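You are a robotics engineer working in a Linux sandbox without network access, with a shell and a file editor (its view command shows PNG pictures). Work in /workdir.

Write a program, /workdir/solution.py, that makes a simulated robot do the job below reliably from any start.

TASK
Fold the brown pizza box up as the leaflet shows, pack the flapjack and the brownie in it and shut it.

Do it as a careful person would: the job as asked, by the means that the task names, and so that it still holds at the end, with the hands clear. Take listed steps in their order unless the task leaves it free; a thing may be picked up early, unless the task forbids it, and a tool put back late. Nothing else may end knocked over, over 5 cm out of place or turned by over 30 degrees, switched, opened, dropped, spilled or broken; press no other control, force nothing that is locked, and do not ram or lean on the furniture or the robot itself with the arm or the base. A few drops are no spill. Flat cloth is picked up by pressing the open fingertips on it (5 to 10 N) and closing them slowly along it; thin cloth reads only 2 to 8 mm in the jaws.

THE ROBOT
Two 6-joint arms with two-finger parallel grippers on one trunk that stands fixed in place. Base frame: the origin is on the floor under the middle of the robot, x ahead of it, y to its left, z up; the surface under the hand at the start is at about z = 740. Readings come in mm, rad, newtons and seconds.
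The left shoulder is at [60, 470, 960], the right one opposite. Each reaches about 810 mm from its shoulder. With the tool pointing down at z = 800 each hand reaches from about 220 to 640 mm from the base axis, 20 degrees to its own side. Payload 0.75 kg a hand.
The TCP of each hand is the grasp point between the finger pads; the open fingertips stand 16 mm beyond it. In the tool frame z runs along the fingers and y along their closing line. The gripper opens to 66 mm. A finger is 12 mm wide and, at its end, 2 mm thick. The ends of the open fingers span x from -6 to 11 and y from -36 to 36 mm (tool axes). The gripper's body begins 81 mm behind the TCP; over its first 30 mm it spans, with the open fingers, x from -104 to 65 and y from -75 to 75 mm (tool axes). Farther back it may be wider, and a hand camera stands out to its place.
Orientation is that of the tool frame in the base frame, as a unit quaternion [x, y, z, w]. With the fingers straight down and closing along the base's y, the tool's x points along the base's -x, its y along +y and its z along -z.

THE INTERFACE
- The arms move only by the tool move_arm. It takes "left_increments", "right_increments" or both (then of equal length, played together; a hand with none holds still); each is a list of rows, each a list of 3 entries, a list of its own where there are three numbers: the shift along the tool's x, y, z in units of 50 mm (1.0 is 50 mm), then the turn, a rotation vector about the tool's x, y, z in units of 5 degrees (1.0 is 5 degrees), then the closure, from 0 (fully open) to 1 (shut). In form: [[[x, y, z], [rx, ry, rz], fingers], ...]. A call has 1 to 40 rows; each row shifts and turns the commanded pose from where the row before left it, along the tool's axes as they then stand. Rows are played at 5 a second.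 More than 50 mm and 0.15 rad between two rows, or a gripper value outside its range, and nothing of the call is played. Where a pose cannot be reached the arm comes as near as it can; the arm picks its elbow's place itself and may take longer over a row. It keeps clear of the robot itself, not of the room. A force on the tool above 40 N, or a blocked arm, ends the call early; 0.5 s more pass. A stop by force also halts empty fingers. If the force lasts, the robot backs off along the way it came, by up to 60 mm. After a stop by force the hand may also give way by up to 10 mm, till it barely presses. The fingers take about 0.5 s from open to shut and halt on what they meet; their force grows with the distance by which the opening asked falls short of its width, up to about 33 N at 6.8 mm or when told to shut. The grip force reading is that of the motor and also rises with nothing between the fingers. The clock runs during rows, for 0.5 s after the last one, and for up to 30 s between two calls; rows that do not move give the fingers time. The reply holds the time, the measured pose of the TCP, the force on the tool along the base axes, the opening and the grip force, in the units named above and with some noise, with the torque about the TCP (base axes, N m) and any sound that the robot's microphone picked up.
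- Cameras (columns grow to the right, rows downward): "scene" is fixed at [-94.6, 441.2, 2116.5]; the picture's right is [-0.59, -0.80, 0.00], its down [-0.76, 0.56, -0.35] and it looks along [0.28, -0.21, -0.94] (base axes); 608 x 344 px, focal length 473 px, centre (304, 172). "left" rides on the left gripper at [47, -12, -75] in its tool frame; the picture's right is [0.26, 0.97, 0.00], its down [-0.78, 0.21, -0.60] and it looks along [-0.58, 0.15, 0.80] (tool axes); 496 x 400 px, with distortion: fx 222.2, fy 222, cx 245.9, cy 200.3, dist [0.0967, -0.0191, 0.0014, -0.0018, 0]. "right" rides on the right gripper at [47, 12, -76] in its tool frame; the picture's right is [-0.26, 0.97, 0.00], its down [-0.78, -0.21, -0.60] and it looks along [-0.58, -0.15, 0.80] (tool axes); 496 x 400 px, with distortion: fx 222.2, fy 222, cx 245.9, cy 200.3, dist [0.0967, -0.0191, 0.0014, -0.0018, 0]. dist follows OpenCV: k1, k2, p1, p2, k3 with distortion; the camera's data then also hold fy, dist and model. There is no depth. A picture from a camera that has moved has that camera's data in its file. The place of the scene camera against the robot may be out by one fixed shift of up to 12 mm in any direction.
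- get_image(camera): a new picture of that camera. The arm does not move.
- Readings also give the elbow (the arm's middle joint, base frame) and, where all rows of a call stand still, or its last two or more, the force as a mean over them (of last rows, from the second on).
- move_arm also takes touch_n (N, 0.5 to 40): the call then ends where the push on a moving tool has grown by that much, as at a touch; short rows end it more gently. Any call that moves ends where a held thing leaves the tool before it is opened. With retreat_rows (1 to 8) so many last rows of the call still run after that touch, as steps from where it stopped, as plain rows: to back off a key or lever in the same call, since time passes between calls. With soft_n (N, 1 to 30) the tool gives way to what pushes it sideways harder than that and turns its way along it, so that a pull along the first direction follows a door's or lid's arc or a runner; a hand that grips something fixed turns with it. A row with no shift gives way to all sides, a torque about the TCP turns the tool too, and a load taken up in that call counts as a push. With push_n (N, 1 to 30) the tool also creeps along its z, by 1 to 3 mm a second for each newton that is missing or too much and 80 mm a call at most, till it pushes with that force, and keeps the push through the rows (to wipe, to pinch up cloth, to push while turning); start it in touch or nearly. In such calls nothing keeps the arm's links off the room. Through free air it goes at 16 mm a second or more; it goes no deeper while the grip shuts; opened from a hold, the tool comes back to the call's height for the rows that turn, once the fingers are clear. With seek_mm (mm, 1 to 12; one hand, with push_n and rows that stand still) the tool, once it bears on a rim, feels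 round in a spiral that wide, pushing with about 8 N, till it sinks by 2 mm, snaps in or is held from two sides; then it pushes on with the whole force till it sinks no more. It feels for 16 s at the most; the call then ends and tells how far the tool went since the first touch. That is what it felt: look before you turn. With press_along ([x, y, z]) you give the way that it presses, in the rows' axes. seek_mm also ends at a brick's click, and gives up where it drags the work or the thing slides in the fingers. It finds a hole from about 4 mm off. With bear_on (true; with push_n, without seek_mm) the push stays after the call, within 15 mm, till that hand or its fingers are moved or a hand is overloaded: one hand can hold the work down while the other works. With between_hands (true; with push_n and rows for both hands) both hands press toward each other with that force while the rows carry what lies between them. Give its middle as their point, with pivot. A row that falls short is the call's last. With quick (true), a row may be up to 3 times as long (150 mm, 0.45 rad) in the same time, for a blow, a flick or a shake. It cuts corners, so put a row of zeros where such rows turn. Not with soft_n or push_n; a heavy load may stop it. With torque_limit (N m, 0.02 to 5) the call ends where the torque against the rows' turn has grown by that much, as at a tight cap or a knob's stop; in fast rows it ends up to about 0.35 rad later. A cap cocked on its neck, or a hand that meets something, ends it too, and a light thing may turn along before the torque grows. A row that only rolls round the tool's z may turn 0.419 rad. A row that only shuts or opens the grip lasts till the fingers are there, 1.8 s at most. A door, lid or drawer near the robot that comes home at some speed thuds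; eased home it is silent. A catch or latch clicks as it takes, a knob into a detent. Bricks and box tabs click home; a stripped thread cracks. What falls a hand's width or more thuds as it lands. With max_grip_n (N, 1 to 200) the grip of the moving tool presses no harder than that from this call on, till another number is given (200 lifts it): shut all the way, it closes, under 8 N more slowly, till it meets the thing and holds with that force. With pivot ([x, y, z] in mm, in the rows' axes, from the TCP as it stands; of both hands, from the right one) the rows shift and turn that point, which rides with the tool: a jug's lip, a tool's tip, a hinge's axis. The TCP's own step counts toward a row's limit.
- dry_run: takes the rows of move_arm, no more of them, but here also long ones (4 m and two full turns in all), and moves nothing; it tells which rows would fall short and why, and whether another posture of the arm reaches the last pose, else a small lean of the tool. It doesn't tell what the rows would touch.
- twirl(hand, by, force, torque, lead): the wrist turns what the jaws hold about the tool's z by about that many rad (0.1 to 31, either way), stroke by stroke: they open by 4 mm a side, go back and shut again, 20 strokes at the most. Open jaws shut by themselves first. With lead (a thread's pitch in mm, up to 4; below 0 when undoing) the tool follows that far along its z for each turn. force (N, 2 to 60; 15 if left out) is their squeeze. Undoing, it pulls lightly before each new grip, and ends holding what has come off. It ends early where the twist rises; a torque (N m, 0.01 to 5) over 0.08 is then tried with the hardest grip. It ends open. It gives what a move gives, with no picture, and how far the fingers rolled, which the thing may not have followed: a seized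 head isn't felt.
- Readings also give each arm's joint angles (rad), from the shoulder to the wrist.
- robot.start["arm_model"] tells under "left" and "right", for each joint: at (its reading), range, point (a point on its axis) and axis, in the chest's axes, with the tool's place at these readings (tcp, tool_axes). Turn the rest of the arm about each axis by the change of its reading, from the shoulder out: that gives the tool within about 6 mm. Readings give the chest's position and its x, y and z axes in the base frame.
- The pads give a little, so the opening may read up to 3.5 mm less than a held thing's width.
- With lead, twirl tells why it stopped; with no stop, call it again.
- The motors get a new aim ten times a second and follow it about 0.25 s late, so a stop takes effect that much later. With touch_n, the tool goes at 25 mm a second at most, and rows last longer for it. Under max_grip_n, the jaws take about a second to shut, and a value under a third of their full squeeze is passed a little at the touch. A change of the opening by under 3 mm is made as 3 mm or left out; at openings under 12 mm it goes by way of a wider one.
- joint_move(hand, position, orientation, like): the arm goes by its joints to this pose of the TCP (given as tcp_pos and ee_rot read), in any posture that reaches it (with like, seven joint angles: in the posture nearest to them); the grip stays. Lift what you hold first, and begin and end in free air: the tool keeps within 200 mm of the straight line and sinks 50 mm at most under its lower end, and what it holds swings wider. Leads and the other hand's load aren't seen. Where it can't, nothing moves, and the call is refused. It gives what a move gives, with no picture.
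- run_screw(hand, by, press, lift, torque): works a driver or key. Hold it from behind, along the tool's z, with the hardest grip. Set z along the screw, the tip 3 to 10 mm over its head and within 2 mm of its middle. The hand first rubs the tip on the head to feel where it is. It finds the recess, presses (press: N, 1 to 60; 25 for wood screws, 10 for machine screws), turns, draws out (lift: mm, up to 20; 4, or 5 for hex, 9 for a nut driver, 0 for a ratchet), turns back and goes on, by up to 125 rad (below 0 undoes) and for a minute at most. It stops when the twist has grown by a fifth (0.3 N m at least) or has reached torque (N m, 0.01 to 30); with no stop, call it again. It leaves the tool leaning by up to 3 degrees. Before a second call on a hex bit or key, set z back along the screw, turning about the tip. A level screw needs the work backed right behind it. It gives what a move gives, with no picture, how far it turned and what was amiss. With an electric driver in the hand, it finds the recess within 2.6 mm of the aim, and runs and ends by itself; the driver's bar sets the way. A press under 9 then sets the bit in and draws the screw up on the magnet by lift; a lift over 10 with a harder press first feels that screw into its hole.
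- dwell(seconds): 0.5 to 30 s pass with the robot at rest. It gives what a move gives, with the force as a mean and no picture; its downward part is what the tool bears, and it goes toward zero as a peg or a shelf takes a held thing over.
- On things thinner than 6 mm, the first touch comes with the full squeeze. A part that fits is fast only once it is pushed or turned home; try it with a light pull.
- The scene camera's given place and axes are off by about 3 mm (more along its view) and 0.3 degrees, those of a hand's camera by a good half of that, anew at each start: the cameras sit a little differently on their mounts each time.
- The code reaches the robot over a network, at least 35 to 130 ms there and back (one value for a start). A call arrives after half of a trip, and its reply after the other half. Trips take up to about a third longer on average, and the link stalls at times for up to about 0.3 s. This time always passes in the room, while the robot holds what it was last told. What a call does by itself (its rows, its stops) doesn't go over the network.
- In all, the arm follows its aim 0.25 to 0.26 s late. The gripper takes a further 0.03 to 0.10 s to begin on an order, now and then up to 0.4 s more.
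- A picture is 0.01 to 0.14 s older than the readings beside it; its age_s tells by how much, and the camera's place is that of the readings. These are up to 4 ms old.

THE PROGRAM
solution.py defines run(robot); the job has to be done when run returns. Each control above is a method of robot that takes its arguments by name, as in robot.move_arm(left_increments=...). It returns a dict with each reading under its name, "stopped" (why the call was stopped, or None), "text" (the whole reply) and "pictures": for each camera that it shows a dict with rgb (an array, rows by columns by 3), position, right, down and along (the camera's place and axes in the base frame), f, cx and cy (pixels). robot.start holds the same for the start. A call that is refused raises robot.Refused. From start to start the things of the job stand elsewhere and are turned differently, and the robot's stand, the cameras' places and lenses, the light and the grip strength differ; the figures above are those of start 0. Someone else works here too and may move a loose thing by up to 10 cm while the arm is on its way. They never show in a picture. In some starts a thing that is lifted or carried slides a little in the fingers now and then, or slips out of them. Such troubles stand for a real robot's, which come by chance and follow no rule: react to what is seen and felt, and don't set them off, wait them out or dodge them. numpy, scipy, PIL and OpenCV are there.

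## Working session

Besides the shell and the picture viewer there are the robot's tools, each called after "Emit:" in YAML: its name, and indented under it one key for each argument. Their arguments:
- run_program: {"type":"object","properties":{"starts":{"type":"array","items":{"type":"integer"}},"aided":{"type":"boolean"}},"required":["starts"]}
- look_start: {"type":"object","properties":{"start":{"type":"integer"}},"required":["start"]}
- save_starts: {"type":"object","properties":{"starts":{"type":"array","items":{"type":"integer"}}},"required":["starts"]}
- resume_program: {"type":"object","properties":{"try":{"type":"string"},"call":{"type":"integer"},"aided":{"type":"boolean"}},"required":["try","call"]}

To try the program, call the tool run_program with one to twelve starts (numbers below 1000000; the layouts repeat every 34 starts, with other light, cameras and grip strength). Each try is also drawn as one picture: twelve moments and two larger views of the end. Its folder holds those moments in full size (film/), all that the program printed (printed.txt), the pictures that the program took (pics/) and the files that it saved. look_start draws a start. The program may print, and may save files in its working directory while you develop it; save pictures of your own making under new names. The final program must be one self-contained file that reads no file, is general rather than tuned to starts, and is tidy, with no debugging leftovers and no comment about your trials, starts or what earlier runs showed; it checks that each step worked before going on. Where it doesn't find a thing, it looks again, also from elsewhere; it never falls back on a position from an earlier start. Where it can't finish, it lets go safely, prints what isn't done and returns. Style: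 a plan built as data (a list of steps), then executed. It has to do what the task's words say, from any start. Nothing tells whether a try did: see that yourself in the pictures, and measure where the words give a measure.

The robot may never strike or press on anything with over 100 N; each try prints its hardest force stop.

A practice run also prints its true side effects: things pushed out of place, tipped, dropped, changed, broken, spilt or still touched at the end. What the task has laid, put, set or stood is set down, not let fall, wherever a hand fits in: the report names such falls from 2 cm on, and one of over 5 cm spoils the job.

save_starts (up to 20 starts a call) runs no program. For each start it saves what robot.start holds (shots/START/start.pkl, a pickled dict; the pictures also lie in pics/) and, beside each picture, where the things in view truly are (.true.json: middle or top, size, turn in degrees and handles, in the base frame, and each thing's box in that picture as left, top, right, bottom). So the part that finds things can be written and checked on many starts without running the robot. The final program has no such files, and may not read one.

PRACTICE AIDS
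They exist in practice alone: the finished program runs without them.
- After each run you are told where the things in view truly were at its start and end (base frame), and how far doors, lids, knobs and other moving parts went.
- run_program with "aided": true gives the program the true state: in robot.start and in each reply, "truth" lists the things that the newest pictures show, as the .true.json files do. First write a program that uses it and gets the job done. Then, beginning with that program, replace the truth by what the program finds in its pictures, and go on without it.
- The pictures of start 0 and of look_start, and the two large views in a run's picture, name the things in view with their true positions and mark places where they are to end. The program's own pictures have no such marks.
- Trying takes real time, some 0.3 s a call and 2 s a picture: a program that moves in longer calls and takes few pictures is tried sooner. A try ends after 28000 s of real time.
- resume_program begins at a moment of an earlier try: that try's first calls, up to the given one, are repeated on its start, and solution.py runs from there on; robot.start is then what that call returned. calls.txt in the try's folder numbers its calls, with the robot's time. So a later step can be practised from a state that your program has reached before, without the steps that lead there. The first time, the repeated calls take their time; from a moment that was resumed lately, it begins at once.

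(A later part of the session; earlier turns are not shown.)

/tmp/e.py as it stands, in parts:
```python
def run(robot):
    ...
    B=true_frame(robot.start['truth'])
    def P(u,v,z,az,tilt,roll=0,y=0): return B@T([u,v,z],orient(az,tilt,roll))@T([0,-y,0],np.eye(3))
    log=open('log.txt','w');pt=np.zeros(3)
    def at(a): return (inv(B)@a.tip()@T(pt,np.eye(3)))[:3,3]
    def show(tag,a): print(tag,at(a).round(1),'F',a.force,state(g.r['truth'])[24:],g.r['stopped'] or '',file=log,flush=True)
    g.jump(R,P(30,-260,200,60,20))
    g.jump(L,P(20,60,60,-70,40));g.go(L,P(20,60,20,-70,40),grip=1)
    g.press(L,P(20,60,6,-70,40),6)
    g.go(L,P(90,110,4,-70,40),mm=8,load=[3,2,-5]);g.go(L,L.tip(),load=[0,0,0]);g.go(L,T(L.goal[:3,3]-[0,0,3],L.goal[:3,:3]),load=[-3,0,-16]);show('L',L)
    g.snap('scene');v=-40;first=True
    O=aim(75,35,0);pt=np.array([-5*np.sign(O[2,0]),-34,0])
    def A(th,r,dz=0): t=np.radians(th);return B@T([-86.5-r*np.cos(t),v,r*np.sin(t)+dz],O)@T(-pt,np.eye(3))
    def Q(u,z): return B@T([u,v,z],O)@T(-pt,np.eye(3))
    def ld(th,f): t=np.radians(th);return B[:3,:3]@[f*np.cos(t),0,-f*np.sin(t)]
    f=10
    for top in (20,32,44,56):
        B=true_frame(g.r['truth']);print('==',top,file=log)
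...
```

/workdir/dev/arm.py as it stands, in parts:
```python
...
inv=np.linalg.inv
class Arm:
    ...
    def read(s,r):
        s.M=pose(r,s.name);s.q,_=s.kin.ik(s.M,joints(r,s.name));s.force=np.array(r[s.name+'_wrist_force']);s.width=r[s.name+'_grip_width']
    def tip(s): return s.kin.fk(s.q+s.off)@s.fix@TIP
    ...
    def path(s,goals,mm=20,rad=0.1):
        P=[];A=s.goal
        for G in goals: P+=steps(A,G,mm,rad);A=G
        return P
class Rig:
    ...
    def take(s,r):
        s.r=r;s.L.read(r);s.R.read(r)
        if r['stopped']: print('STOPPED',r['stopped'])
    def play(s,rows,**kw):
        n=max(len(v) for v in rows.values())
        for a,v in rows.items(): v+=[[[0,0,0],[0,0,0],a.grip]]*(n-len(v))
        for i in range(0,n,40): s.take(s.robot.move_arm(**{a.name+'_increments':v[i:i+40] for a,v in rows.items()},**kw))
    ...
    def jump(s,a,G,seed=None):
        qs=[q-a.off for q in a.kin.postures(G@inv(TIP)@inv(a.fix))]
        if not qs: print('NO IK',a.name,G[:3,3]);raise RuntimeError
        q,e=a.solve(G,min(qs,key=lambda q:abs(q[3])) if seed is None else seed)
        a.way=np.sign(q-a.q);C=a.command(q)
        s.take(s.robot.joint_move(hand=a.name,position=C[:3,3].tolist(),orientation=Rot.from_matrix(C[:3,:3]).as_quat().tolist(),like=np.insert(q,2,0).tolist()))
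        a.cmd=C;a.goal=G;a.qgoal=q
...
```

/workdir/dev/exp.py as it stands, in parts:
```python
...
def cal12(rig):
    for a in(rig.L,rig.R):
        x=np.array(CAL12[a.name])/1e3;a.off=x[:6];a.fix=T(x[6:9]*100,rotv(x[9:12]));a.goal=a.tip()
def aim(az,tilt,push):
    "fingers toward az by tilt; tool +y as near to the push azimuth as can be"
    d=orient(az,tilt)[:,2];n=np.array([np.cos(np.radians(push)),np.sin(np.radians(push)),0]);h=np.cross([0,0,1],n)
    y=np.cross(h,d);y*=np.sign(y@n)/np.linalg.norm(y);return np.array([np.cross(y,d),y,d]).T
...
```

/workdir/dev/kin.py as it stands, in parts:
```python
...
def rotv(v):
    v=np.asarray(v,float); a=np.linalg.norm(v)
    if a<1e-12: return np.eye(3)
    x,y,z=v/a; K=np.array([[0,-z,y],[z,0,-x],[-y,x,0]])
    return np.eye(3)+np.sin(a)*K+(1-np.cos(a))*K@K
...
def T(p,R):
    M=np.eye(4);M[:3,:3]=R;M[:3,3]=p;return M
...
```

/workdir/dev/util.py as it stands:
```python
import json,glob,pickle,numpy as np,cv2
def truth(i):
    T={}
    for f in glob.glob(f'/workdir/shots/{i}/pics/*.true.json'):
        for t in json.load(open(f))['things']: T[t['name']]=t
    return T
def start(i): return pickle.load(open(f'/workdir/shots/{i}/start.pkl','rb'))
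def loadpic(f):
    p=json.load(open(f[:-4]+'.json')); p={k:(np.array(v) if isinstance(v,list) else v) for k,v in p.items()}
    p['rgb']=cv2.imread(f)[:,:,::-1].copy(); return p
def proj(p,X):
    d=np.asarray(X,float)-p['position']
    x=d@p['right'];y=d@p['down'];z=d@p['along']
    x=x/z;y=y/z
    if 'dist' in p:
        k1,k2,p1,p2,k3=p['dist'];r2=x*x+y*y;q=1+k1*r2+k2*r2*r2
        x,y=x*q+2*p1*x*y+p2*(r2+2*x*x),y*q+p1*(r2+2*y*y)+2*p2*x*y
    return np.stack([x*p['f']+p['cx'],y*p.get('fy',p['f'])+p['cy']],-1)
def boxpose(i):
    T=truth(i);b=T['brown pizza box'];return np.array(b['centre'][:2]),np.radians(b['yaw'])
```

Emit:
run_program:
  starts: [12]
  aided: true

```text
start 12: the program ran to its end; ended at 130 s after 103 calls; force stops 0; side effects: bake box is still touched; picture: runs/013_start12/film.png
truly, at the start (base frame, mm): brown pizza box middle [330.0, 9.0, 741.0], turned 0.0 degrees; flapjack middle [257.0, -355.0, 748.0], turned -143.0 degrees; brown pizza box inside top [330.0, 11.0, 743.0], turned 0.0 degrees; brownie middle [443.0, -264.0, 748.0], turned -76.0 degrees; brown pizza box back wall middle [329.0, 129.0, 741.0], turned to -0.0 degrees (shut 90.0, open 0.0); brown pizza box right side middle [445.0, 10.0, 741.0], turned to -0.0 degrees (shut 90.0, open 0.0); brown pizza box right back ear middle [444.0, 127.0, 741.0], turned to 0.0 degrees (shut 90.0, open 0.0); brown pizza box left side middle [214.0, 9.0, 741.0], turned to 0.0 degrees (shut 90.0, open 0.0); brown pizza box left back ear middle [214.0, 126.0, 741.0], turned to 0.0 degrees (shut 90.0, open 0.0); brown pizza box front wall middle [330.0, -111.0, 741.0], turned to -0.0 degrees (shut 90.0, open 0.0); brown pizza box lid middle [329.0, 244.0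, 741.0], turned to 0.0 degrees (shut 90.0, open 0.0); brown pizza box right front ear middle [445.0, -108.0, 741.0], turned to -0.0 degrees (shut 90.0, open 0.0); brown pizza box wall top middle [330.0, -143.0, 741.0], turned to -0.0 degrees (shut 90.0, open 0.0); brown pizza box right lid wing middle [433.0, 248.0, 741.0], turned to 0.0 degrees (shut 90.0, open 0.0); brown pizza box left front ear middle [215.0, -109.0, 741.0], turned to -0.0 degrees (shut 90.0, open 0.0); brown pizza box left lid wing middle [224.0, 248.0, 741.0], turned to 0.0 degrees (shut 90.0, open 0.0)
truly, at the end (base frame, mm): brown pizza box middle [389.0, 39.0, 741.0], turned 1.0 degrees; flapjack middle [257.0, -355.0, 748.0], turned -143.0 degrees; brown pizza box inside top [389.0, 41.0, 743.0], turned 1.0 degrees; brownie middle [443.0, -264.0, 748.0], turned -76.0 degrees; brown pizza box back wall middle [387.0, 160.0, 741.0], turned to 0.0 degrees (shut 90.0, open 0.0); brown pizza box right back ear middle [502.0, 159.0, 742.0], turned to 0.0 degrees (shut 90.0, open 0.0); brown pizza box right side middle [504.0, 42.0, 742.0], turned to 0.0 degrees (shut 90.0, open 0.0); brown pizza box left side middle [274.0, 37.0, 742.0], turned to 0.0 degrees (shut 90.0, open 0.0); brown pizza box left front ear middle [276.0, -80.0, 742.0], turned to 0.0 degrees (shut 90.0, open 0.0); brown pizza box front wall middle [391.0, -81.0, 742.0], turned to -0.0 degrees (shut 90.0, open 0.0); brown pizza box left back ear middle [272.0, 155.0, 742.0], turned to 0.0 degrees (shut 90.0, open 0.0); brown pizza box wall top middle [392.0, -113.0, 742.0], turned to -0.0 degrees (shut 90.0, open 0.0); brown pizza box lid middle [384.0, 275.0, 742.0], turned to -0.0 degrees (shut 90.0, open 0.0); brown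 pizza box inner wall middle [392.0, -144.0, 742.0], turned to -0.0 degrees (shut 90.0, open 0.0); brown pizza box right lid wing middle [489.0, 280.0, 742.0], turned to 0.0 degrees (shut 90.0, open 0.0); brown pizza box right front ear middle [506.0, -76.0, 742.0], turned to -0.0 degrees (shut 90.0, open 0.0)
truly, parts that move: brown pizza box back wall turns from 90 (shut) to 0 (open) degrees: -0 at the start, -0 to -0 on the way, 0 at the end; brown pizza box right side turns from 90 (shut) to 0 (open) degrees: -0 at the start, -0 to -0 on the way, 0 at the end; brown pizza box right back ear turns from 90 (shut) to 0 (open) degrees: 0 at the start, 0 to 0 on the way, 0 at the end; brown pizza box left side turns from 90 (shut) to 0 (open) degrees: 0 at the start, 0 to 0 on the way, 0 at the end; brown pizza box left back ear turns from 90 (shut) to 0 (open) degrees: 0 at the start, 0 to 0 on the way, 0 at the end; brown pizza box front wall turns from 90 (shut) to 0 (open) degrees: -0 at the start, -0 to -0 on the way, -0 at the end; brown pizza box lid turns from 90 (shut) to 0 (open) degrees: 0 at the start, 0 to 0 on the way, -0 at the end; brown pizza box right front ear turns from 90 (shut) to 0 (open) degrees: -0 at the start, -0 to -0 on the way, -0 at the end
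```

```bash
cd /workdir && cat $(ls -d runs/* | tail -1)/log.txt; ls $(ls -d runs/* | tail -1)/pics | grep png | tr '\n' ' '
```

```text
L [ 87.1 102.3   5.3] F [ 0.   4.1 20.7] yaw1.0 tilt0  
== 20
down [-150.6  -37.9   14.7] F [-0.4 -1.4  1.7] yaw1.0 tilt0  
push37 [-84.7 -53.9  20.9] F [-0.3 -0.4  1.1] yaw1.0 tilt0  
th12 [ -1.6 -65.6  27.6] F [-0.8  0.3  1. ] yaw1.0 tilt0  
th20 [ -5.4 -66.1  19.2] F [-0.2  0.1  1.5] yaw1.0 tilt0  
off [-156.6  -36.4   39.6] F [ 0.9  2.4 -0.9] yaw1.0 tilt0  
== 32
down [-150.5  -37.4   16.2] F [-0.8 -1.4  1.7] yaw1.0 tilt0  
push38 [-82.5 -55.   19.4] F [-1.  -0.7  0.6] yaw1.0 tilt0  
th12 [  0.4 -67.2  25.2] F [-1.9 -0.8  1.2] yaw1.0 tilt0  
th24 [ -7.9 -70.3  12.2] F [0.4 0.5 0.2] yaw1.0 tilt0  
th32 [-16.4 -71.7   2.9] F [0.8 1.1 5.2] yaw1.0 tilt0  
off [-151.7  -38.1   53.3] F [ 1.3  1.5 -2.6] yaw1.0 tilt0  
== 44
down [-164.8  -39.    35.6] F [-0.9 -0.6  0.9] yaw1.0 tilt0  
push37 [-97.4 -58.6  37.8] F [-0.9 -0.7  0.2] yaw1.0 tilt0  
th12 [-23.9 -65.7  54.4] F [ 0.4  0.2 -0.3] yaw1.0 tilt0  
th24 [-32.  -64.5  51.3] F [-0.2 -0.4  1.1] yaw1.0 tilt0  
th36 [-46.2 -67.4  40.7] F [-0.6  0.2  1.3] yaw1.0 tilt0  
th44 [-55.5 -69.2  34.1] F [-0.5 -0.4 -0.1] yaw1.0 tilt0  
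off [-154.6  -41.    88.4] F [ 1.5  1.9 -0.8] yaw1.0 tilt0  
== 56
down [-166.   -43.    34.9] F [-1.1 -2.2  1.6] yaw1.0 tilt0  
push38 [-97.9 -56.7  41. ] F [-0.2 -0.9  0.5] yaw1.0 tilt0  
th12 [-26.5 -66.5  54.8] F [ 0.9 -1.3 -0.8] yaw1.0 tilt0  
th24 [-31.5 -64.9  52.5] F [ 0.5 -0.1  1.4] yaw1.0 tilt0  
th36 [-44.5 -68.1  40.9] F [0.9 0.1 0. ] yaw1.0 tilt0  
th48 [-59.4 -70.3  30.3] F [0.9 0.6 1.7] yaw1.0 tilt0  
th56 [-71.  -71.4  23.4] F [0.3 0.1 0.9] yaw1.0 tilt0  
off [-142.2  -42.6   96.1] F [ 1.5  1.8 -1. ] yaw1.0 tilt0  
down [-175.2  -42.    36.8] F [-1.4 -1.4  1.6] yaw1.0 tilt0  
== fold 45
at [-130.6  -40.4   65.9] F [ 0.2 -1.1 -1.5] yaw1.0 tilt0  
back [-145.1  -43.5   36.7] F [-0.3  0.8  0.1] yaw1.0 tilt0  
== fold 70
at [-115.   -41.1   79.1] F [-0.2 -0.7 -0.8] yaw1.0 tilt0  
back [-136.8  -42.6   57.7] F [-0.2  0.2  1.1] yaw1.0 tilt0  
== fold 90
at [-96.8 -41.5  82.5] F [-1.3 -1.4  1.2] yaw1.0 tilt0  
back [-126.3  -41.1   70.9] F [1.1 1.1 0.9] yaw1.0 tilt0  
== fold 105
at [-84.7 -42.3  80.9] F [-2.  -2.   0.7] yaw1.0 tilt0  
back [-113.8  -40.7   78. ] F [ 1.9  0.6 -1.4] yaw1.0 tilt0  
== fold 120
at [-73.2 -41.1  75.6] F [-0.9 -1.7  1.6] yaw1.0 tilt0  
back [-104.2  -42.6   82.1] F [ 1.1  2.6 -0.3] yaw1.0 tilt0  
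== fold 135
at [-64.5 -41.2  68.9] F [-0.4 -1.3  1.4] yaw1.0 tilt0  
back [-91.6 -41.   81.1] F [ 1.8  1.7 -2.1] yaw1.0 tilt0  
20s [-92.7 -41.5  83. ] F [ 1.2  0.7 -0.6] yaw1.0 tilt0  
000_left.png 000_right.png 000_scene.png 012_scene.png 025_right.png 026_scene.png 040_right.png 041_scene.png 056_right.png 057_scene.png 073_right.png 074_scene.png 081_right.png 082_scene.png 088_right.png 089_scene.png 095_right.png 096_scene.png 102_right.png 103_scene.png 109_right.png 110_scene.png 116_right.png 117_scene.png 
```

```bash
cd /workdir && head -c 1200 runs/013_start12/printed.txt; head -30 runs/013_start12/calls.txt | cut -c1-220
```

```text
1 1.6 s joint_move
2 4.5 s joint_move
3 5.5 s move_arm
4 6.2 s move_arm
5 7.4 s move_arm
6 8.3 s move_arm
7 11.1 s move_arm
8 11.9 s move_arm
9 12.7 s move_arm
10 12.7 s get_image
11 15.4 s joint_move
12 16.3 s move_arm
13 17.4 s move_arm
14 18.2 s move_arm
15 19.6 s move_arm
16 20.5 s move_arm
17 21.5 s move_arm
18 22.6 s move_arm
19 23.9 s move_arm
20 25.1 s move_arm
21 25.1 s get_image
22 25.2 s get_image
23 26.6 s move_arm
24 27.4 s move_arm
25 28.6 s move_arm
26 29.3 s move_arm
27 30.7 s move_arm
28 31.6 s move_arm
29 32.6 s move_arm
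30 33.7 s move_arm
```

View /workdir/runs/013_start12/film.png

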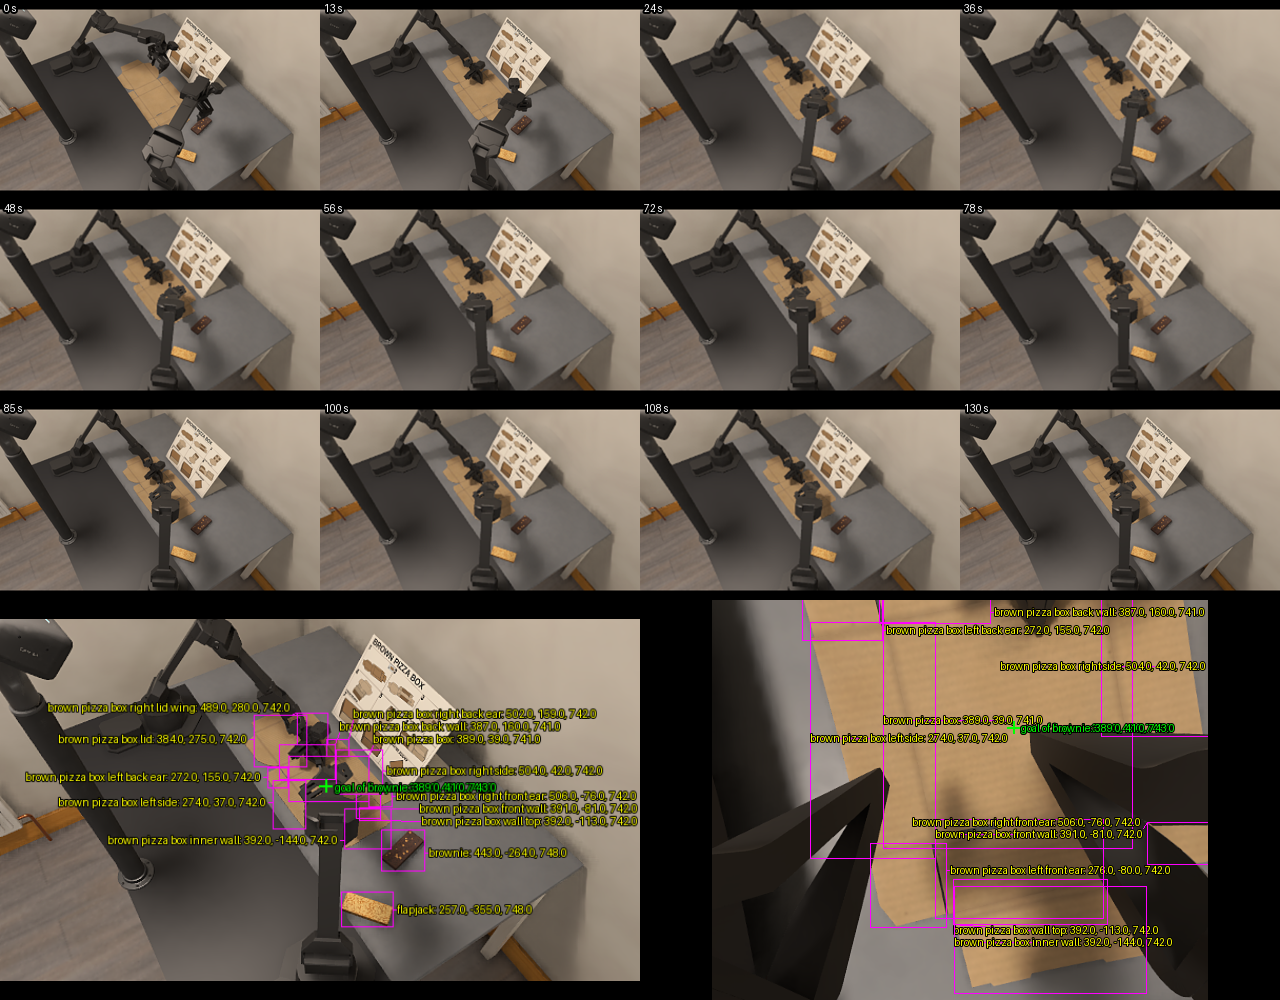

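```bash
cd /workdir && cat > /tmp/e2.py <<'EOF'
def run(robot):
    g=Rig(robot);L,R=g.L,g.R;cal12(g)
    log=open('log.txt','w')
    B=T([389,39,740],rotv([0,0,np.radians(1)]))
    v=-40
    O=aim(75,35,0);pt=np.array([-5*np.sign(O[2,0]),-34,0])
    def at(a): return (inv(B)@a.tip()@T(pt,np.eye(3)))[:3,3]
    def show(tag,a): print(tag,at(a).round(1),a.q,a.qgoal,'\n',g.r['text'][:400],file=log,flush=True)
    def A(th,r,dz=0): t=np.radians(th);return B@T([-86.5-r*np.cos(t),v,r*np.sin(t)+dz],O)@T(-pt,np.eye(3))
    g.jump(R,A(0,70,60));show('j',R)
    rows=R.rows(R.path([A(0,75,25)]));print(robot.dry_run(right_increments=rows)['text'],file=log)
    g.play({R:rows});show('a',R)
    rows=R.rows(R.path([A(0,66,4)]));print(robot.dry_run(right_increments=rows)['text'],file=log)
    g.play({R:rows});show('b',R)
EOF
cat dev/kin.py dev/arm.py dev/exp.py /tmp/e2.py > solution.py
```

```text
(no output)
```

Emit:
resume_program:
  try: "013_start12"
  call: 9
  aided: true

```text
start 12: the program ran to its end; ended at 17 s after 5 calls; force stops 0; side effects: bake box is still touched; picture: runs/014_start12/film.png
truly, at the start (base frame, mm): brown pizza box middle [330.0, 9.0, 741.0], turned 0.0 degrees; flapjack middle [257.0, -355.0, 748.0], turned -143.0 degrees; brown pizza box inside top [330.0, 11.0, 743.0], turned 0.0 degrees; brownie middle [443.0, -264.0, 748.0], turned -76.0 degrees; brown pizza box back wall middle [329.0, 129.0, 741.0], turned to -0.0 degrees (shut 90.0, open 0.0); brown pizza box right side middle [445.0, 10.0, 741.0], turned to -0.0 degrees (shut 90.0, open 0.0); brown pizza box right back ear middle [444.0, 127.0, 741.0], turned to 0.0 degrees (shut 90.0, open 0.0); brown pizza box left side middle [214.0, 9.0, 741.0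], turned to 0.0 degrees (shut 90.0, open 0.0); brown pizza box left back ear middle [214.0, 126.0, 741.0], turned to 0.0 degrees (shut 90.0, open 0.0); brown pizza box front wall middle [330.0, -111.0, 741.0], turned to -0.0 degrees (shut 90.0, open 0.0); brown pizza box lid middle [329.0, 244.0, 741.0], turned to 0.0 degrees (shut 90.0, open 0.0); brown pizza box right front ear middle [445.0, -108.0, 741.0], turned to -0.0 degrees (shut 90.0, open 0.0); brown pizza box wall top middle [330.0, -143.0, 741.0], turned to -0.0 degrees (shut 90.0, open 0.0); brown pizza box right lid wing middle [433.0, 248.0, 741.0], turned to 0.0 degrees (shut 90.0, open 0.0); brown pizza box left front ear middle [215.0, -109.0, 741.0], turned to -0.0 degrees (shut 90.0, open 0.0); brown pizza box left lid wing middle [224.0, 248.0, 741.0], turned to 0.0 degrees (shut 90.0, open 0.0)
truly, at the end (base frame, mm): brown pizza box middle [389.0, 42.0, 741.0], turned 1.0 degrees; flapjack middle [257.0, -355.0, 748.0], turned -143.0 degrees; brown pizza box inside top [389.0, 43.0, 743.0], turned 1.0 degrees; brownie middle [443.0, -264.0, 748.0], turned -76.0 degrees; brown pizza box back wall middle [387.0, 162.0, 741.0], turned to 0.0 degrees (shut 90.0, open 0.0); brown pizza box left side middle [274.0, 40.0, 742.0], turned to 0.0 degrees (shut 90.0, open 0.0); brown pizza box left front ear middle [276.0, -78.0, 742.0], turned to 0.0 degrees (shut 90.0, open 0.0); brown pizza box right back ear middle [502.0, 161.0, 742.0], turned to 0.0 degrees (shut 90.0, open 0.0); brown pizza box right side middle [504.0, 44.0, 742.0], turned to 0.0 degrees (shut 90.0, open 0.0); brown pizza box front wall middle [391.0, -78.0, 742.0], turned to 0.0 degrees (shut 90.0, open 0.0); brown pizza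 box left back ear middle [272.0, 158.0, 742.0], turned to 0.0 degrees (shut 90.0, open 0.0); brown pizza box wall top middle [391.0, -110.0, 742.0], turned to -0.0 degrees (shut 90.0, open 0.0); brown pizza box lid middle [385.0, 277.0, 742.0], turned to -0.0 degrees (shut 90.0, open 0.0); brown pizza box inner wall middle [392.0, -142.0, 742.0], turned to -0.0 degrees (shut 90.0, open 0.0); brown pizza box right lid wing middle [489.0, 282.0, 742.0], turned to 0.0 degrees (shut 90.0, open 0.0); brown pizza box right front ear middle [506.0, -74.0, 742.0], turned to 0.0 degrees (shut 90.0, open 0.0)
truly, parts that move: brown pizza box back wall turns from 90 (shut) to 0 (open) degrees: -0 at the start, -0 to -0 on the way, 0 at the end; brown pizza box right side turns from 90 (shut) to 0 (open) degrees: -0 at the start, -0 to -0 on the way, 0 at the end; brown pizza box right back ear turns from 90 (shut) to 0 (open) degrees: 0 at the start, 0 to 0 on the way, 0 at the end; brown pizza box left side turns from 90 (shut) to 0 (open) degrees: 0 at the start, 0 to 0 on the way, 0 at the end; brown pizza box left back ear turns from 90 (shut) to 0 (open) degrees: 0 at the start, 0 to 0 on the way, 0 at the end; brown pizza box front wall turns from 90 (shut) to 0 (open) degrees: -0 at the start, -0 to -0 on the way, 0 at the end; brown pizza box lid turns from 90 (shut) to 0 (open) degrees: 0 at the start, 0 to 0 on the way, -0 at the end; brown pizza box right front ear turns from 90 (shut) to 0 (open) degrees: -0 at the start, -0 to -0 on the way, 0 at the end
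```

```bash
cd /workdir && cat $(ls -d runs/* | tail -1)/log.txt
```

```text
j [-157.   -39.1   60.8] [1.12 0.45 1.93 0.7  0.18 1.91] [1.12 0.45 1.94 0.72 0.17 1.89] 
 time_s: 15.3
left_tcp_pos: [389.3, 99.2, 763.3]
left_ee_rot: [0.567, 0.741, -0.229, 0.278]
left_wrist_force: [-0.4, 4.6, 21.3]
left_wrist_torque: [0.09, -0.03, 0.04]
left_grip_width: 0.0
left_grasp_force: 25.3
left_joint angles: [0.677, 0.634, 0.0, 1.953, -1.428, -0.431, 0.922]
left_elbow: [236.0, 329.0, 1166.1]
right_tcp_pos: [260.5, -5.4, 823.4]
right_ee_rot: [0.63, 0.713, 0.275, -0.139]
right_w
right hand would fall short: row 2 (row 2: the arm would meet the robot's body; short by 13.0 mm and 0.0 rad; no clear posture reaches the last pose from here; it does with the tool turned by [-0.052, 0.209, 0.14] rad about the base axes)
a [-160.8  -40.    38.2] [1.13 0.5  1.95 0.96 0.13 1.65] [1.13 0.54 1.95 1.2  0.11 1.42] 
 time_s: 16.4
left_tcp_pos: [389.3, 99.1, 763.3]
left_ee_rot: [0.567, 0.741, -0.229, 0.278]
left_wrist_force: [-1.7, 5.5, 21.6]
left_wrist_torque: [0.06, 0.02, 0.05]
left_grip_width: 0.0
left_grasp_force: 25.5
left_joint angles: [0.677, 0.634, 0.0, 1.953, -1.428, -0.431, 0.922]
left_elbow: [236.0, 329.0, 1166.1]
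right_tcp_pos: [256.9, -7.1, 800.4]
right_ee_rot: [0.631, 0.713, 0.275, -0.136]
right_w
every row is in reach
b [-150.4  -38.5   17.6] [1.1  0.57 1.92 1.23 0.12 1.35] [1.11 0.6  1.93 1.5  0.11 1.09] 
 time_s: 17.4
left_tcp_pos: [389.4, 99.1, 763.3]
left_ee_rot: [0.567, 0.741, -0.229, 0.278]
left_wrist_force: [-1.6, 5.3, 22.4]
left_wrist_torque: [0.06, 0.01, 0.07]
left_grip_width: 0.0
left_grasp_force: 25.1
left_joint angles: [0.677, 0.634, 0.0, 1.953, -1.428, -0.433, 0.922]
left_elbow: [236.0, 329.0, 1166.1]
right_tcp_pos: [267.4, -6.1, 779.1]
right_ee_rot: [0.63, 0.714, 0.273, -0.135]
right_wr
```

```bash
cd /workdir
cat > /tmp/top.py <<'EOF'
import sys;sys.path.insert(0,'/workdir/dev')
from util import *
ims=[]
fam=[]
for i in range(34):
    t=truth(i);l=t.get('leaflet');b=t['brown pizza box']
    print(i,b['centre'][:2],b['yaw'],l and (l['centre'][:2],l.get('yaw')),[ (t[k]['centre'][:2],t[k]['yaw']) for k in('flapjack','brownie') if k in t])
def top(i):
    p=start(i)['pictures']['scene'];p={k:(np.array(v) if isinstance(v,list) else v) for k,v in p.items()}
    s=3.5;ys=np.arange(850,-650,-s);xs=np.arange(950,-50,-s);Y,X=np.meshgrid(ys,xs)
    u=proj(p,np.stack([X,Y,X*0+740],-1)).astype(np.float32)
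    im=cv2.remap(p['rgb'][:,:,::-1].copy(),u[...,0],u[...,1],cv2.INTER_LINEAR)
    for x in range(0,1000,200): im[int((950-x)/s),::4]=(0,255,255)
    for y in range(-600,850,200): im[::4,int((850-y)/s)]=(0,255,255)
    cv2.circle(im,(int(850/s),int((950-400)/s)),3,(0,0,255),-1)
    cv2.putText(im,str(i),(3,16),0,0.6,(0,0,255),2);return im
ids=list(map(int,sys.argv[1:]))
ims=[top(i) for i in ids]
if ims: cv2.imwrite('/tmp/m.png',np.vstack([np.hstack(ims[k:k+3]) for k in range(0,len(ims),3)]))
EOF
python3 /tmp/top.py
```

```text
0 [312.0, 179.0] 24.0 ([667.0, 308.0], -90.0) [([475.0, -83.0], 42.0), ([370.0, -205.0], -156.0)]
1 [353.0, 118.0] 39.0 ([513.0, 435.0], -45.0) [([399.0, -146.0], -160.0), ([634.0, 119.0], 34.0)]
2 [390.0, 108.0] -23.0 None [([318.0, -188.0], -95.0), ([556.0, -246.0], -80.0)]
3 [421.0, 111.0] 4.0 None [([328.0, -304.0], 114.0), ([611.0, -190.0], -136.0)]
4 [280.0, 250.0] 51.0 ([476.0, 475.0], -44.0) [([490.0, -105.0], -140.0), ([586.0, 55.0], 27.0)]
5 [428.0, 212.0] 2.0 None [([287.0, -102.0], 3.0), ([480.0, -168.0], 93.0)]
6 [395.0, 107.0] 17.0 None [([262.0, -291.0], -142.0), ([516.0, -238.0], -152.0)]
7 [288.0, 333.0] 76.0 ([513.0, 584.0], -45.0) [([506.0, -31.0], -117.0), ([658.0, 119.0], -102.0)]
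8 [283.0, 240.0] 59.0 ([506.0, 478.0], -44.0) [([451.0, -115.0], 170.0), ([641.0, 104.0], 41.0)]
9 [258.0, 273.0] 63.0 ([406.0, 530.0], -42.0) [([265.0, -37.0], -150.0), ([439.0, -45.0], -52.0)]
10 [293.0, 221.0] 60.0 ([429.0, 518.0], -45.0) [([467.0, -126.0], 70.0), ([560.0, 26.0], 89.0)]
11 [351.0, 260.0] 69.0 ([492.0, 557.0], -47.0) [([589.0, -71.0], 7.0), ([598.0, 106.0], -87.0)]
12 [330.0, 9.0] 0.0 None [([257.0, -355.0], -143.0), ([443.0, -264.0], -76.0)]
13 [356.0, 283.0] 70.0 ([512.0, 528.0], -42.0) [([552.0, -57.0], 36.0), ([621.0, 117.0], 0.0)]
14 [433.0, 253.0] 27.0 None [([319.0, -83.0], 93.0), ([489.0, -136.0], -51.0)]
15 [369.0, 174.0] 46.0 ([497.0, 471.0], -41.0) [([570.0, -89.0], -129.0), ([635.0, 138.0], -120.0)]
16 [420.0, 144.0] -3.0 None [([329.0, -164.0], -96.0), ([504.0, -155.0], -126.0)]
17 [424.0, 237.0] -2.0 None [([250.0, -48.0], -3.0), ([527.0, -109.0], 0.0)]
18 [378.0, 222.0] 19.0 ([670.0, 307.0], -90.0) [([313.0, -178.0], 60.0), ([447.0, -33.0], 126.0)]
19 [298.0, 163.0] 27.0 ([665.0, 211.0], -90.0) [([318.0, -128.0], 136.0), ([525.0, -103.0], -87.0)]
20 [366.0, 70.0] 1.0 None [([230.0, -237.0], 90.0), ([457.0, -251.0], 156.0)]
21 [331.0, 264.0] 29.0 ([507.0, 527.0], -44.0) [([534.0, -30.0], -161.0), ([665.0, 211.0], 167.0)]
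22 [312.0, 10.0] 31.0 ([670.0, 80.0], -89.0) [([221.0, -338.0], 59.0), ([404.0, -273.0], 59.0)]
23 [363.0, 223.0] 73.0 ([474.0, 523.0], -46.0) [([430.0, -40.0], 67.0), ([568.0, -34.0], 169.0)]
24 [468.0, 274.0] 10.0 None [([387.0, -24.0], 71.0), ([613.0, -176.0], 118.0)]
25 [335.0, 250.0] 66.0 ([482.0, 567.0], -46.0) [([546.0, -65.0], 53.0), ([598.0, 102.0], -139.0)]
26 [444.0, 67.0] 8.0 None [([314.0, -159.0], 150.0), ([439.0, -249.0], -54.0)]
27 [327.0, 270.0] 62.0 ([451.0, 587.0], -46.0) [([471.0, 1.0], 101.0), ([567.0, 161.0], -42.0)]
28 [430.0, 242.0] 18.0 None [([257.0, -177.0], -92.0), ([427.0, -96.0], -170.0)]
29 [302.0, -12.0] 31.0 ([667.0, 104.0], -91.0) [([264.0, -317.0], 109.0), ([488.0, -258.0], -17.0)]
30 [336.0, 120.0] -13.0 ([659.0, 167.0], -90.0) [([332.0, -333.0], 157.0), ([516.0, -157.0], 83.0)]
31 [324.0, 270.0] 69.0 ([505.0, 596.0], -46.0) [([518.0, 56.0], 14.0), ([611.0, 117.0], -174.0)]
32 [263.0, 238.0] 41.0 ([407.0, 541.0], -47.0) [([357.0, -34.0], -137.0), ([496.0, 30.0], -174.0)]
33 [415.0, 46.0] 20.0 None [([325.0, -251.0], -125.0), ([436.0, -408.0], -123.0)]
```

```bash
cd /workdir && python3 /tmp/top.py 1 4 7 9 13 21 23 32 12 22 24 30 >/dev/null
```

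```text
(no output)
```

View /tmp/m.png

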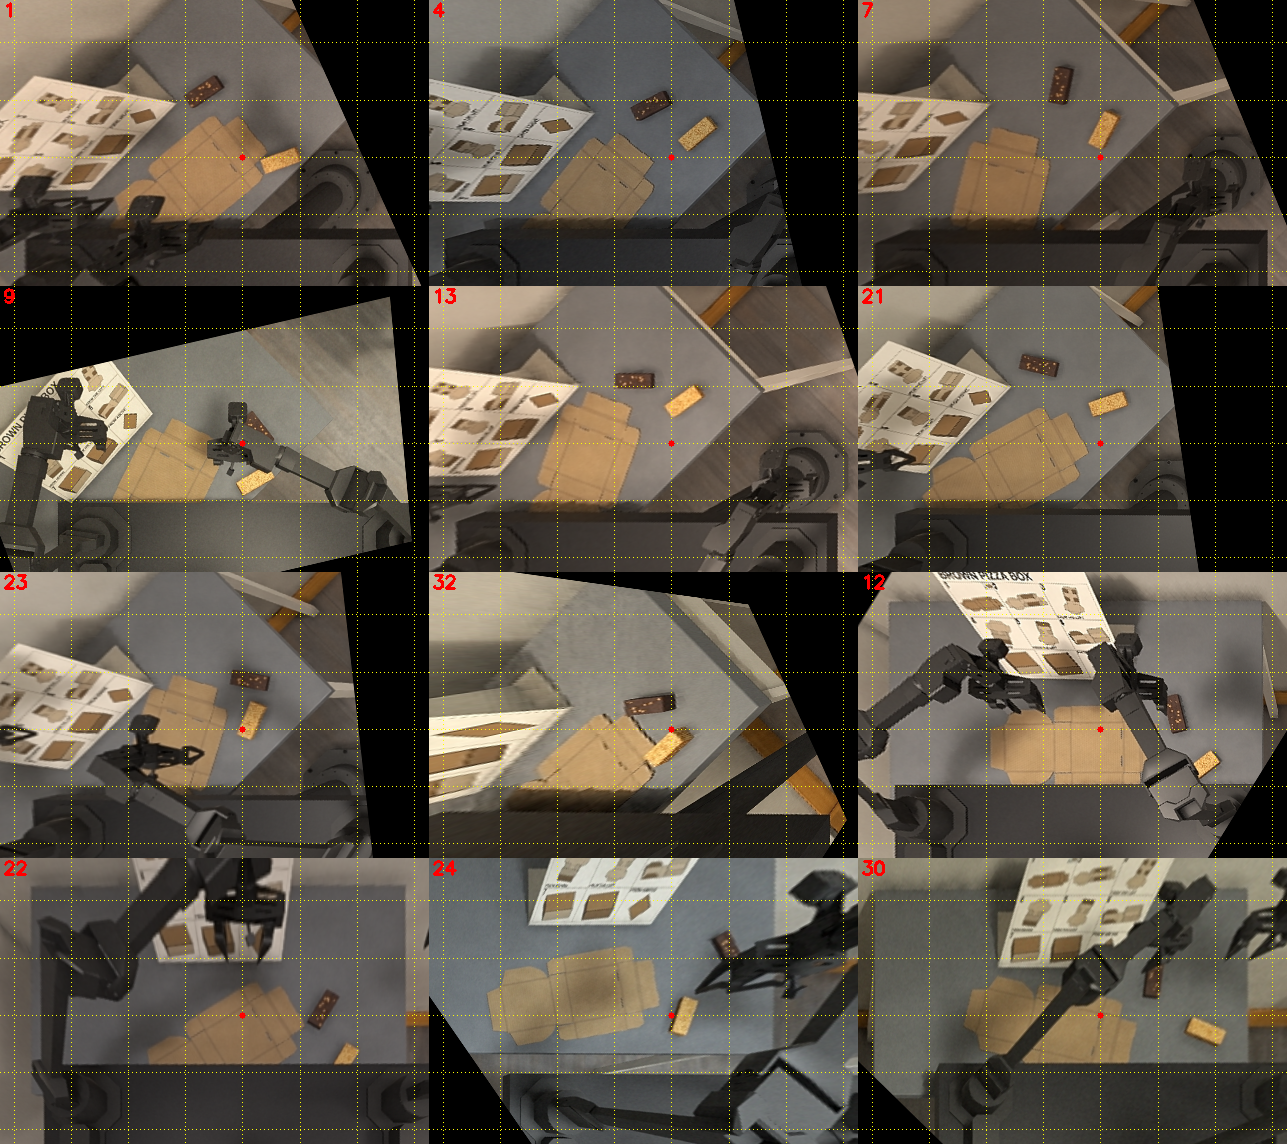

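```bash
cd /workdir && sed -i 's/P(90,110,4,-70,40)/P(115,110,4,-70,40)/' /tmp/e.py && python3 - <<'EOF'
s=open('/workdir/dev/arm.py').read()
s=s.replace("        if r['stopped']: print('STOPPED',r['stopped'])","        if r['stopped']: print('STOPPED',r['stopped'])\n        for line in r['text'].split('\\n'):\n            if line and not line.startswith(('left_','right_','time_s','chest')): print('TEXT',r['time_s'],line[:200])")
open('/workdir/dev/arm.py','w').write(s)
EOF
cat dev/kin.py dev/arm.py dev/exp.py /tmp/e.py > solution.py
```

```text
(no output)
```

Emit:
run_program:
  starts: [12]
  aided: true

```text
start 12: the program ran to its end; ended at 120 s after 97 calls; force stops 0; side effects: bake box is still touched; picture: runs/015_start12/film.png
truly, at the start (base frame, mm): brown pizza box middle [330.0, 9.0, 741.0], turned 0.0 degrees; flapjack middle [257.0, -355.0, 748.0], turned -143.0 degrees; brown pizza box inside top [330.0, 11.0, 743.0], turned 0.0 degrees; brownie middle [443.0, -264.0, 748.0], turned -76.0 degrees; brown pizza box back wall middle [329.0, 129.0, 741.0], turned to -0.0 degrees (shut 90.0, open 0.0); brown pizza box right side middle [445.0, 10.0, 741.0], turned to -0.0 degrees (shut 90.0, open 0.0); brown pizza box right back ear middle [444.0, 127.0, 741.0], turned to 0.0 degrees (shut 90.0, open 0.0); brown pizza box left side middle [214.0, 9.0, 741.0], turned to 0.0 degrees (shut 90.0, open 0.0); brown pizza box left back ear middle [214.0, 126.0, 741.0], turned to 0.0 degrees (shut 90.0, open 0.0); brown pizza box front wall middle [330.0, -111.0, 741.0], turned to -0.0 degrees (shut 90.0, open 0.0); brown pizza box lid middle [329.0, 244.0, 741.0], turned to 0.0 degrees (shut 90.0, open 0.0); brown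 pizza box right front ear middle [445.0, -108.0, 741.0], turned to -0.0 degrees (shut 90.0, open 0.0); brown pizza box wall top middle [330.0, -143.0, 741.0], turned to -0.0 degrees (shut 90.0, open 0.0); brown pizza box right lid wing middle [433.0, 248.0, 741.0], turned to 0.0 degrees (shut 90.0, open 0.0); brown pizza box left front ear middle [215.0, -109.0, 741.0], turned to -0.0 degrees (shut 90.0, open 0.0); brown pizza box left lid wing middle [224.0, 248.0, 741.0], turned to 0.0 degrees (shut 90.0, open 0.0)
truly, at the end (base frame, mm): brown pizza box middle [417.0, 36.0, 741.0], turned 4.0 degrees; flapjack middle [257.0, -355.0, 748.0], turned -143.0 degrees; brown pizza box inside top [417.0, 38.0, 743.0], turned 4.0 degrees; brownie middle [443.0, -264.0, 748.0], turned -76.0 degrees; brown pizza box back wall middle [409.0, 156.0, 741.0], turned to 0.0 degrees (shut 90.0, open 0.0); brown pizza box left side middle [303.0, 28.0, 742.0], turned to 0.2 degrees (shut 90.0, open 0.0); brown pizza box right back ear middle [524.0, 162.0, 742.0], turned to 0.0 degrees (shut 90.0, open 0.0); brown pizza box front wall middle [426.0, -84.0, 742.0], turned to 0.0 degrees (shut 90.0, open 0.0); brown pizza box right side middle [532.0, 44.0, 742.0], turned to 0.0 degrees (shut 90.0, open 0.0); brown pizza box left front ear middle [311.0, -89.0, 742.0], turned to 0.0 degrees (shut 90.0, open 0.0); brown pizza box wall top middle [428.0, -116.0, 742.0], turned to -0.0 degrees (shut 90.0, open 0.0); brown pizza box left back ear middle [295.0, 146.0, 742.0], turned to 0.1 degrees (shut 90.0, open 0.0); brown pizza box inner wall middle [430.0, -147.0, 742.0], turned to -0.0 degrees (shut 90.0, open 0.0); brown pizza box lid middle [401.0, 271.0, 742.0], turned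 to -0.0 degrees (shut 90.0, open 0.0); brown pizza box right lid wing middle [505.0, 282.0, 742.0], turned to 0.0 degrees (shut 90.0, open 0.0); brown pizza box right front ear middle [540.0, -73.0, 742.0], turned to 0.7 degrees (shut 90.0, open 0.0)
truly, parts that move: brown pizza box back wall turns from 90 (shut) to 0 (open) degrees: -0 at the start, -0 to -0 on the way, 0 at the end; brown pizza box right side turns from 90 (shut) to 0 (open) degrees: -0 at the start, -0 to -0 on the way, 0 at the end; brown pizza box right back ear turns from 90 (shut) to 0 (open) degrees: 0 at the start, 0 to 0 on the way, 0 at the end; brown pizza box left side turns from 90 (shut) to 0 (open) degrees: 0 at the start, 0 to 8.3 on the way, 0.2 at the end; brown pizza box left back ear turns from 90 (shut) to 0 (open) degrees: 0 at the start, 0 to 0.1 on the way, 0.1 at the end; brown pizza box front wall turns from 90 (shut) to 0 (open) degrees: -0 at the start, -0 to -0 on the way, 0 at the end; brown pizza box lid turns from 90 (shut) to 0 (open) degrees: 0 at the start, 0 to 0 on the way, -0 at the end; brown pizza box right front ear turns from 90 (shut) to 0 (open) degrees: -0 at the start, -0 to 0.7 on the way, 0.7 at the end
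 tool's z of: [1.92, -4.189]
TEXT 49.6 right joints allow a turn about the tool's z of: [1.92, -4.189]
TEXT 50.6 right joints allow a turn about the tool's z of: [1.92, -4.363]
TEXT 51.8 right joints allow a turn about the tool's z of: [1.745, -4.363]
TEXT 52.9 right joints allow a turn about the tool's z of: [1.571, -4.538]
TEXT 54.3 right joints allow a turn about the tool's z of: [1.571, -4.538]
TEXT 55.4 right joints allow a turn about the tool's z of: [1.396, -4.712]
TEXT 56.6 right joints allow a turn about the tool's z of: [1.396, -4.712]
TEXT 57.5 right joints allow a turn about the tool's z of: [1.396, -4.712]
TEXT 59.2 right joints allow a turn about the tool's z of: [1.047, -4.189]
TEXT 60.0 right joints allow a turn about the tool's z of: [1.222, -4.189]
TEXT 60.7 right joints allow a turn about the tool's z of: [1.745, -4.363]
TEXT 62.7 right joints allow a turn about the tool's z of: [1.571, -4.538]
TEXT 64.4 right joints allow a turn about the tool's z of: [1.745, -4.363]
TEXT 65.3 right joints allow a turn about the tool's z of: [1.92, -4.189]
TEXT 66.1 right joints allow a turn about the tool's z of: [1.745, -4.363]
TEXT 68.8 right joints allow a turn about the tool's z of: [1.396, -4.538]
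TEXT 70.4 right joints allow a turn about the tool's z of: [1.571, -4.363]
TEXT 71.4 right joints allow a turn about the tool's z of: [1.222, -4.189]
TEXT 72.2 right joints allow a turn about the tool's z of: [1.745, -4.363]
TEXT 75.4 right joints allow a turn about the tool's z of: [1.396, -4.712]
TEXT 77.0 right joints allow a turn about the tool's z of: [1.571, -4.538]
TEXT 78.4 right joints allow a turn about the tool's z of: [1.047, -4.189]
TEXT 79.1 right joints allow a turn about the tool's z of: [1.745, -4.363]
TEXT 82.5 right joints allow a turn about the tool's z of: [1.396, -4.712]
TEXT 84.2 right joints allow a turn about the tool's z of: [1.396, -4.538]
TEXT 85.4 right joints allow a turn about the tool's z of: [1.222, -4.189]
TEXT 86.1 right joints allow a turn about the tool's z of: [1.745, -4.363]
TEXT 89.9 right joints allow a turn about the tool's z of: [1.396, -4.712]
TEXT 91.6 right joints allow a turn about the tool's z of: [1.396, -4.538]
TEXT 93.0 right joints allow a turn about the tool's z of: [1.222, -4.189]
TEXT 93.8 right joints allow a turn about the tool's z of: [1.92, -4.189]
TEXT 98.0 right joints allow a turn about the tool's z of: [1.396, -4.538]
TEXT 99.7 right joints allow a turn about the tool's z of: [1.396, -4.712]
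```

```bash
cd /workdir && cat $(ls -d runs/* | tail -1)/log.txt
```

```text
L [112.1 101.5   5.1] F [-4.5  5.9 22.6] yaw1.0 tilt0  
== 20
down [-149.6  -37.6    0.9] F [-1.6 -4.3  4.2] yaw1.0 tilt0  
push12 [-142.7  -38.6    0.7] F [-10.2  -4.6   3.9] yaw1.0 tilt0  
th12 [-140.5  -40.5    6.8] F [-6.5 -0.5 -3. ] yaw1.0 tilt0 LS=6 
th20 [-114.5  -48.5   19.5] F [ 0.7 -0.1 -1.3] yaw2.0 tilt0  
off [-158.9  -36.4   24.8] F [ 0.5  2.4 -2.5] yaw2.0 tilt0  
== 32
down [-151.1  -38.     0.8] F [-2.9 -5.   6.2] yaw2.0 tilt0  
push10 [-143.1  -38.2    0.9] F [-9.9 -2.5  3.8] yaw2.0 tilt0  
th12 [-142.3  -38.2    9. ] F [-5.3  0.7 -5.1] yaw2.0 tilt0 LS=8 
th24 [-118.6  -47.8   19.8] F [-0.2  0.1 -1.1] yaw2.0 tilt0  
th32 [-119.1  -46.8   27.1] F [ 0.5  0.1 -1.4] yaw2.0 tilt0  
off [-152.   -39.9   38.7] F [ 0.4  2.3 -1.4] yaw2.0 tilt0  
== 44
down [-149.6  -39.1    0.7] F [-2.5 -5.3  4.9] yaw2.0 tilt0  
push10 [-143.3  -37.     0.8] F [-8.6 -4.6  7. ] yaw2.0 tilt0  
th12 [-142.1  -38.8    7.2] F [-4.6  1.4 -4.1] yaw3.0 tilt0 LS=6 
th24 [-119.4  -46.5   19.7] F [-0.1  0.  -1.5] yaw3.0 tilt0  
th36 [-119.1  -47.3   28.5] F [ 1.  -0.2 -1.7] yaw3.0 tilt0  
th44 [-116.3  -48.2   31.8] F [-0.4  0.3 -1.4] yaw3.0 tilt0  
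off [-139.6  -39.8   49.8] F [ 0.4  1.7 -1.8] yaw3.0 tilt0  
== 56
down [-149.9  -39.     0.7] F [-2.1 -5.   4.7] yaw3.0 tilt0  
push12 [-143.   -37.7    0.8] F [-9.3 -4.8  5. ] yaw3.0 tilt0  
th12 [-142.1  -38.9    6.5] F [-7.7  0.4 -2.6] yaw3.0 tilt0 LS=6 rfe=1 
th24 [-114.3  -50.4   21.5] F [ 0.2 -1.1 -2. ] yaw4.0 tilt0 rfe=1 
th36 [-116.2  -49.8   27.1] F [ 0.2  0.2 -0.3] yaw4.0 tilt0 rfe=1 
th48 [-114.5  -50.1   31.7] F [ 0.1  0.3 -1.8] yaw4.0 tilt0 rfe=1 
th56 [-111.4  -50.8   33.9] F [-0.5  0.4 -1. ] yaw4.0 tilt0 rfe=1 
off [-130.3  -39.4   59.8] F [ 0.9  1.6 -1.3] yaw4.0 tilt0 rfe=1 
down [-161.1  -40.3    1. ] F [-0.4 -0.6  2.2] yaw4.0 tilt0 rfe=1 
== fold 45
at [-118.6  -40.4   31.8] F [-0.3 -0.1 -1.3] yaw4.0 tilt0 rfe=1 
back [-130.   -41.2    3.6] F [0.1 0.2 1.7] yaw4.0 tilt0 rfe=1 
== fold 70
at [-102.6  -39.    43. ] F [-1.7 -2.2  0.3] yaw4.0 tilt0 rfe=1 
back [-125.2  -41.7   19.2] F [0.1 0.9 1.2] yaw4.0 tilt0 rfe=1 
== fold 90
at [-87.  -40.   43.8] F [-1.6 -1.6  1. ] yaw4.0 tilt0 rfe=1 
back [-116.9  -39.7   32.8] F [ 2.   1.7 -0.6] yaw4.0 tilt0 rfe=1 
== fold 105
at [-73.  -39.9  42.8] F [-1.4 -2.1  0.4] yaw4.0 tilt0 rfe=1 
back [-105.6  -41.2   39.5] F [ 1.6  2.3 -1.2] yaw4.0 tilt0 rfe=1 
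== fold 120
at [-63.7 -40.8  38.3] F [-1.6 -2.2 -0.8] yaw4.0 tilt0 rfe=1 
back [-94.3 -40.9  43. ] F [ 1.8  2.3 -1.8] yaw4.0 tilt0 rfe=1 
== fold 135
at [-54.  -38.8  32. ] F [-2.7 -2.2  1.1] yaw4.0 tilt0 rfe=1 
back [-81.6 -40.4  43.6] F [ 1.5  2.5 -2. ] yaw4.0 tilt0 rfe=1 
20s [-83.  -40.4  45.4] F [ 0.5  0.7 -0.4] yaw4.0 tilt0 rfe=1 
```

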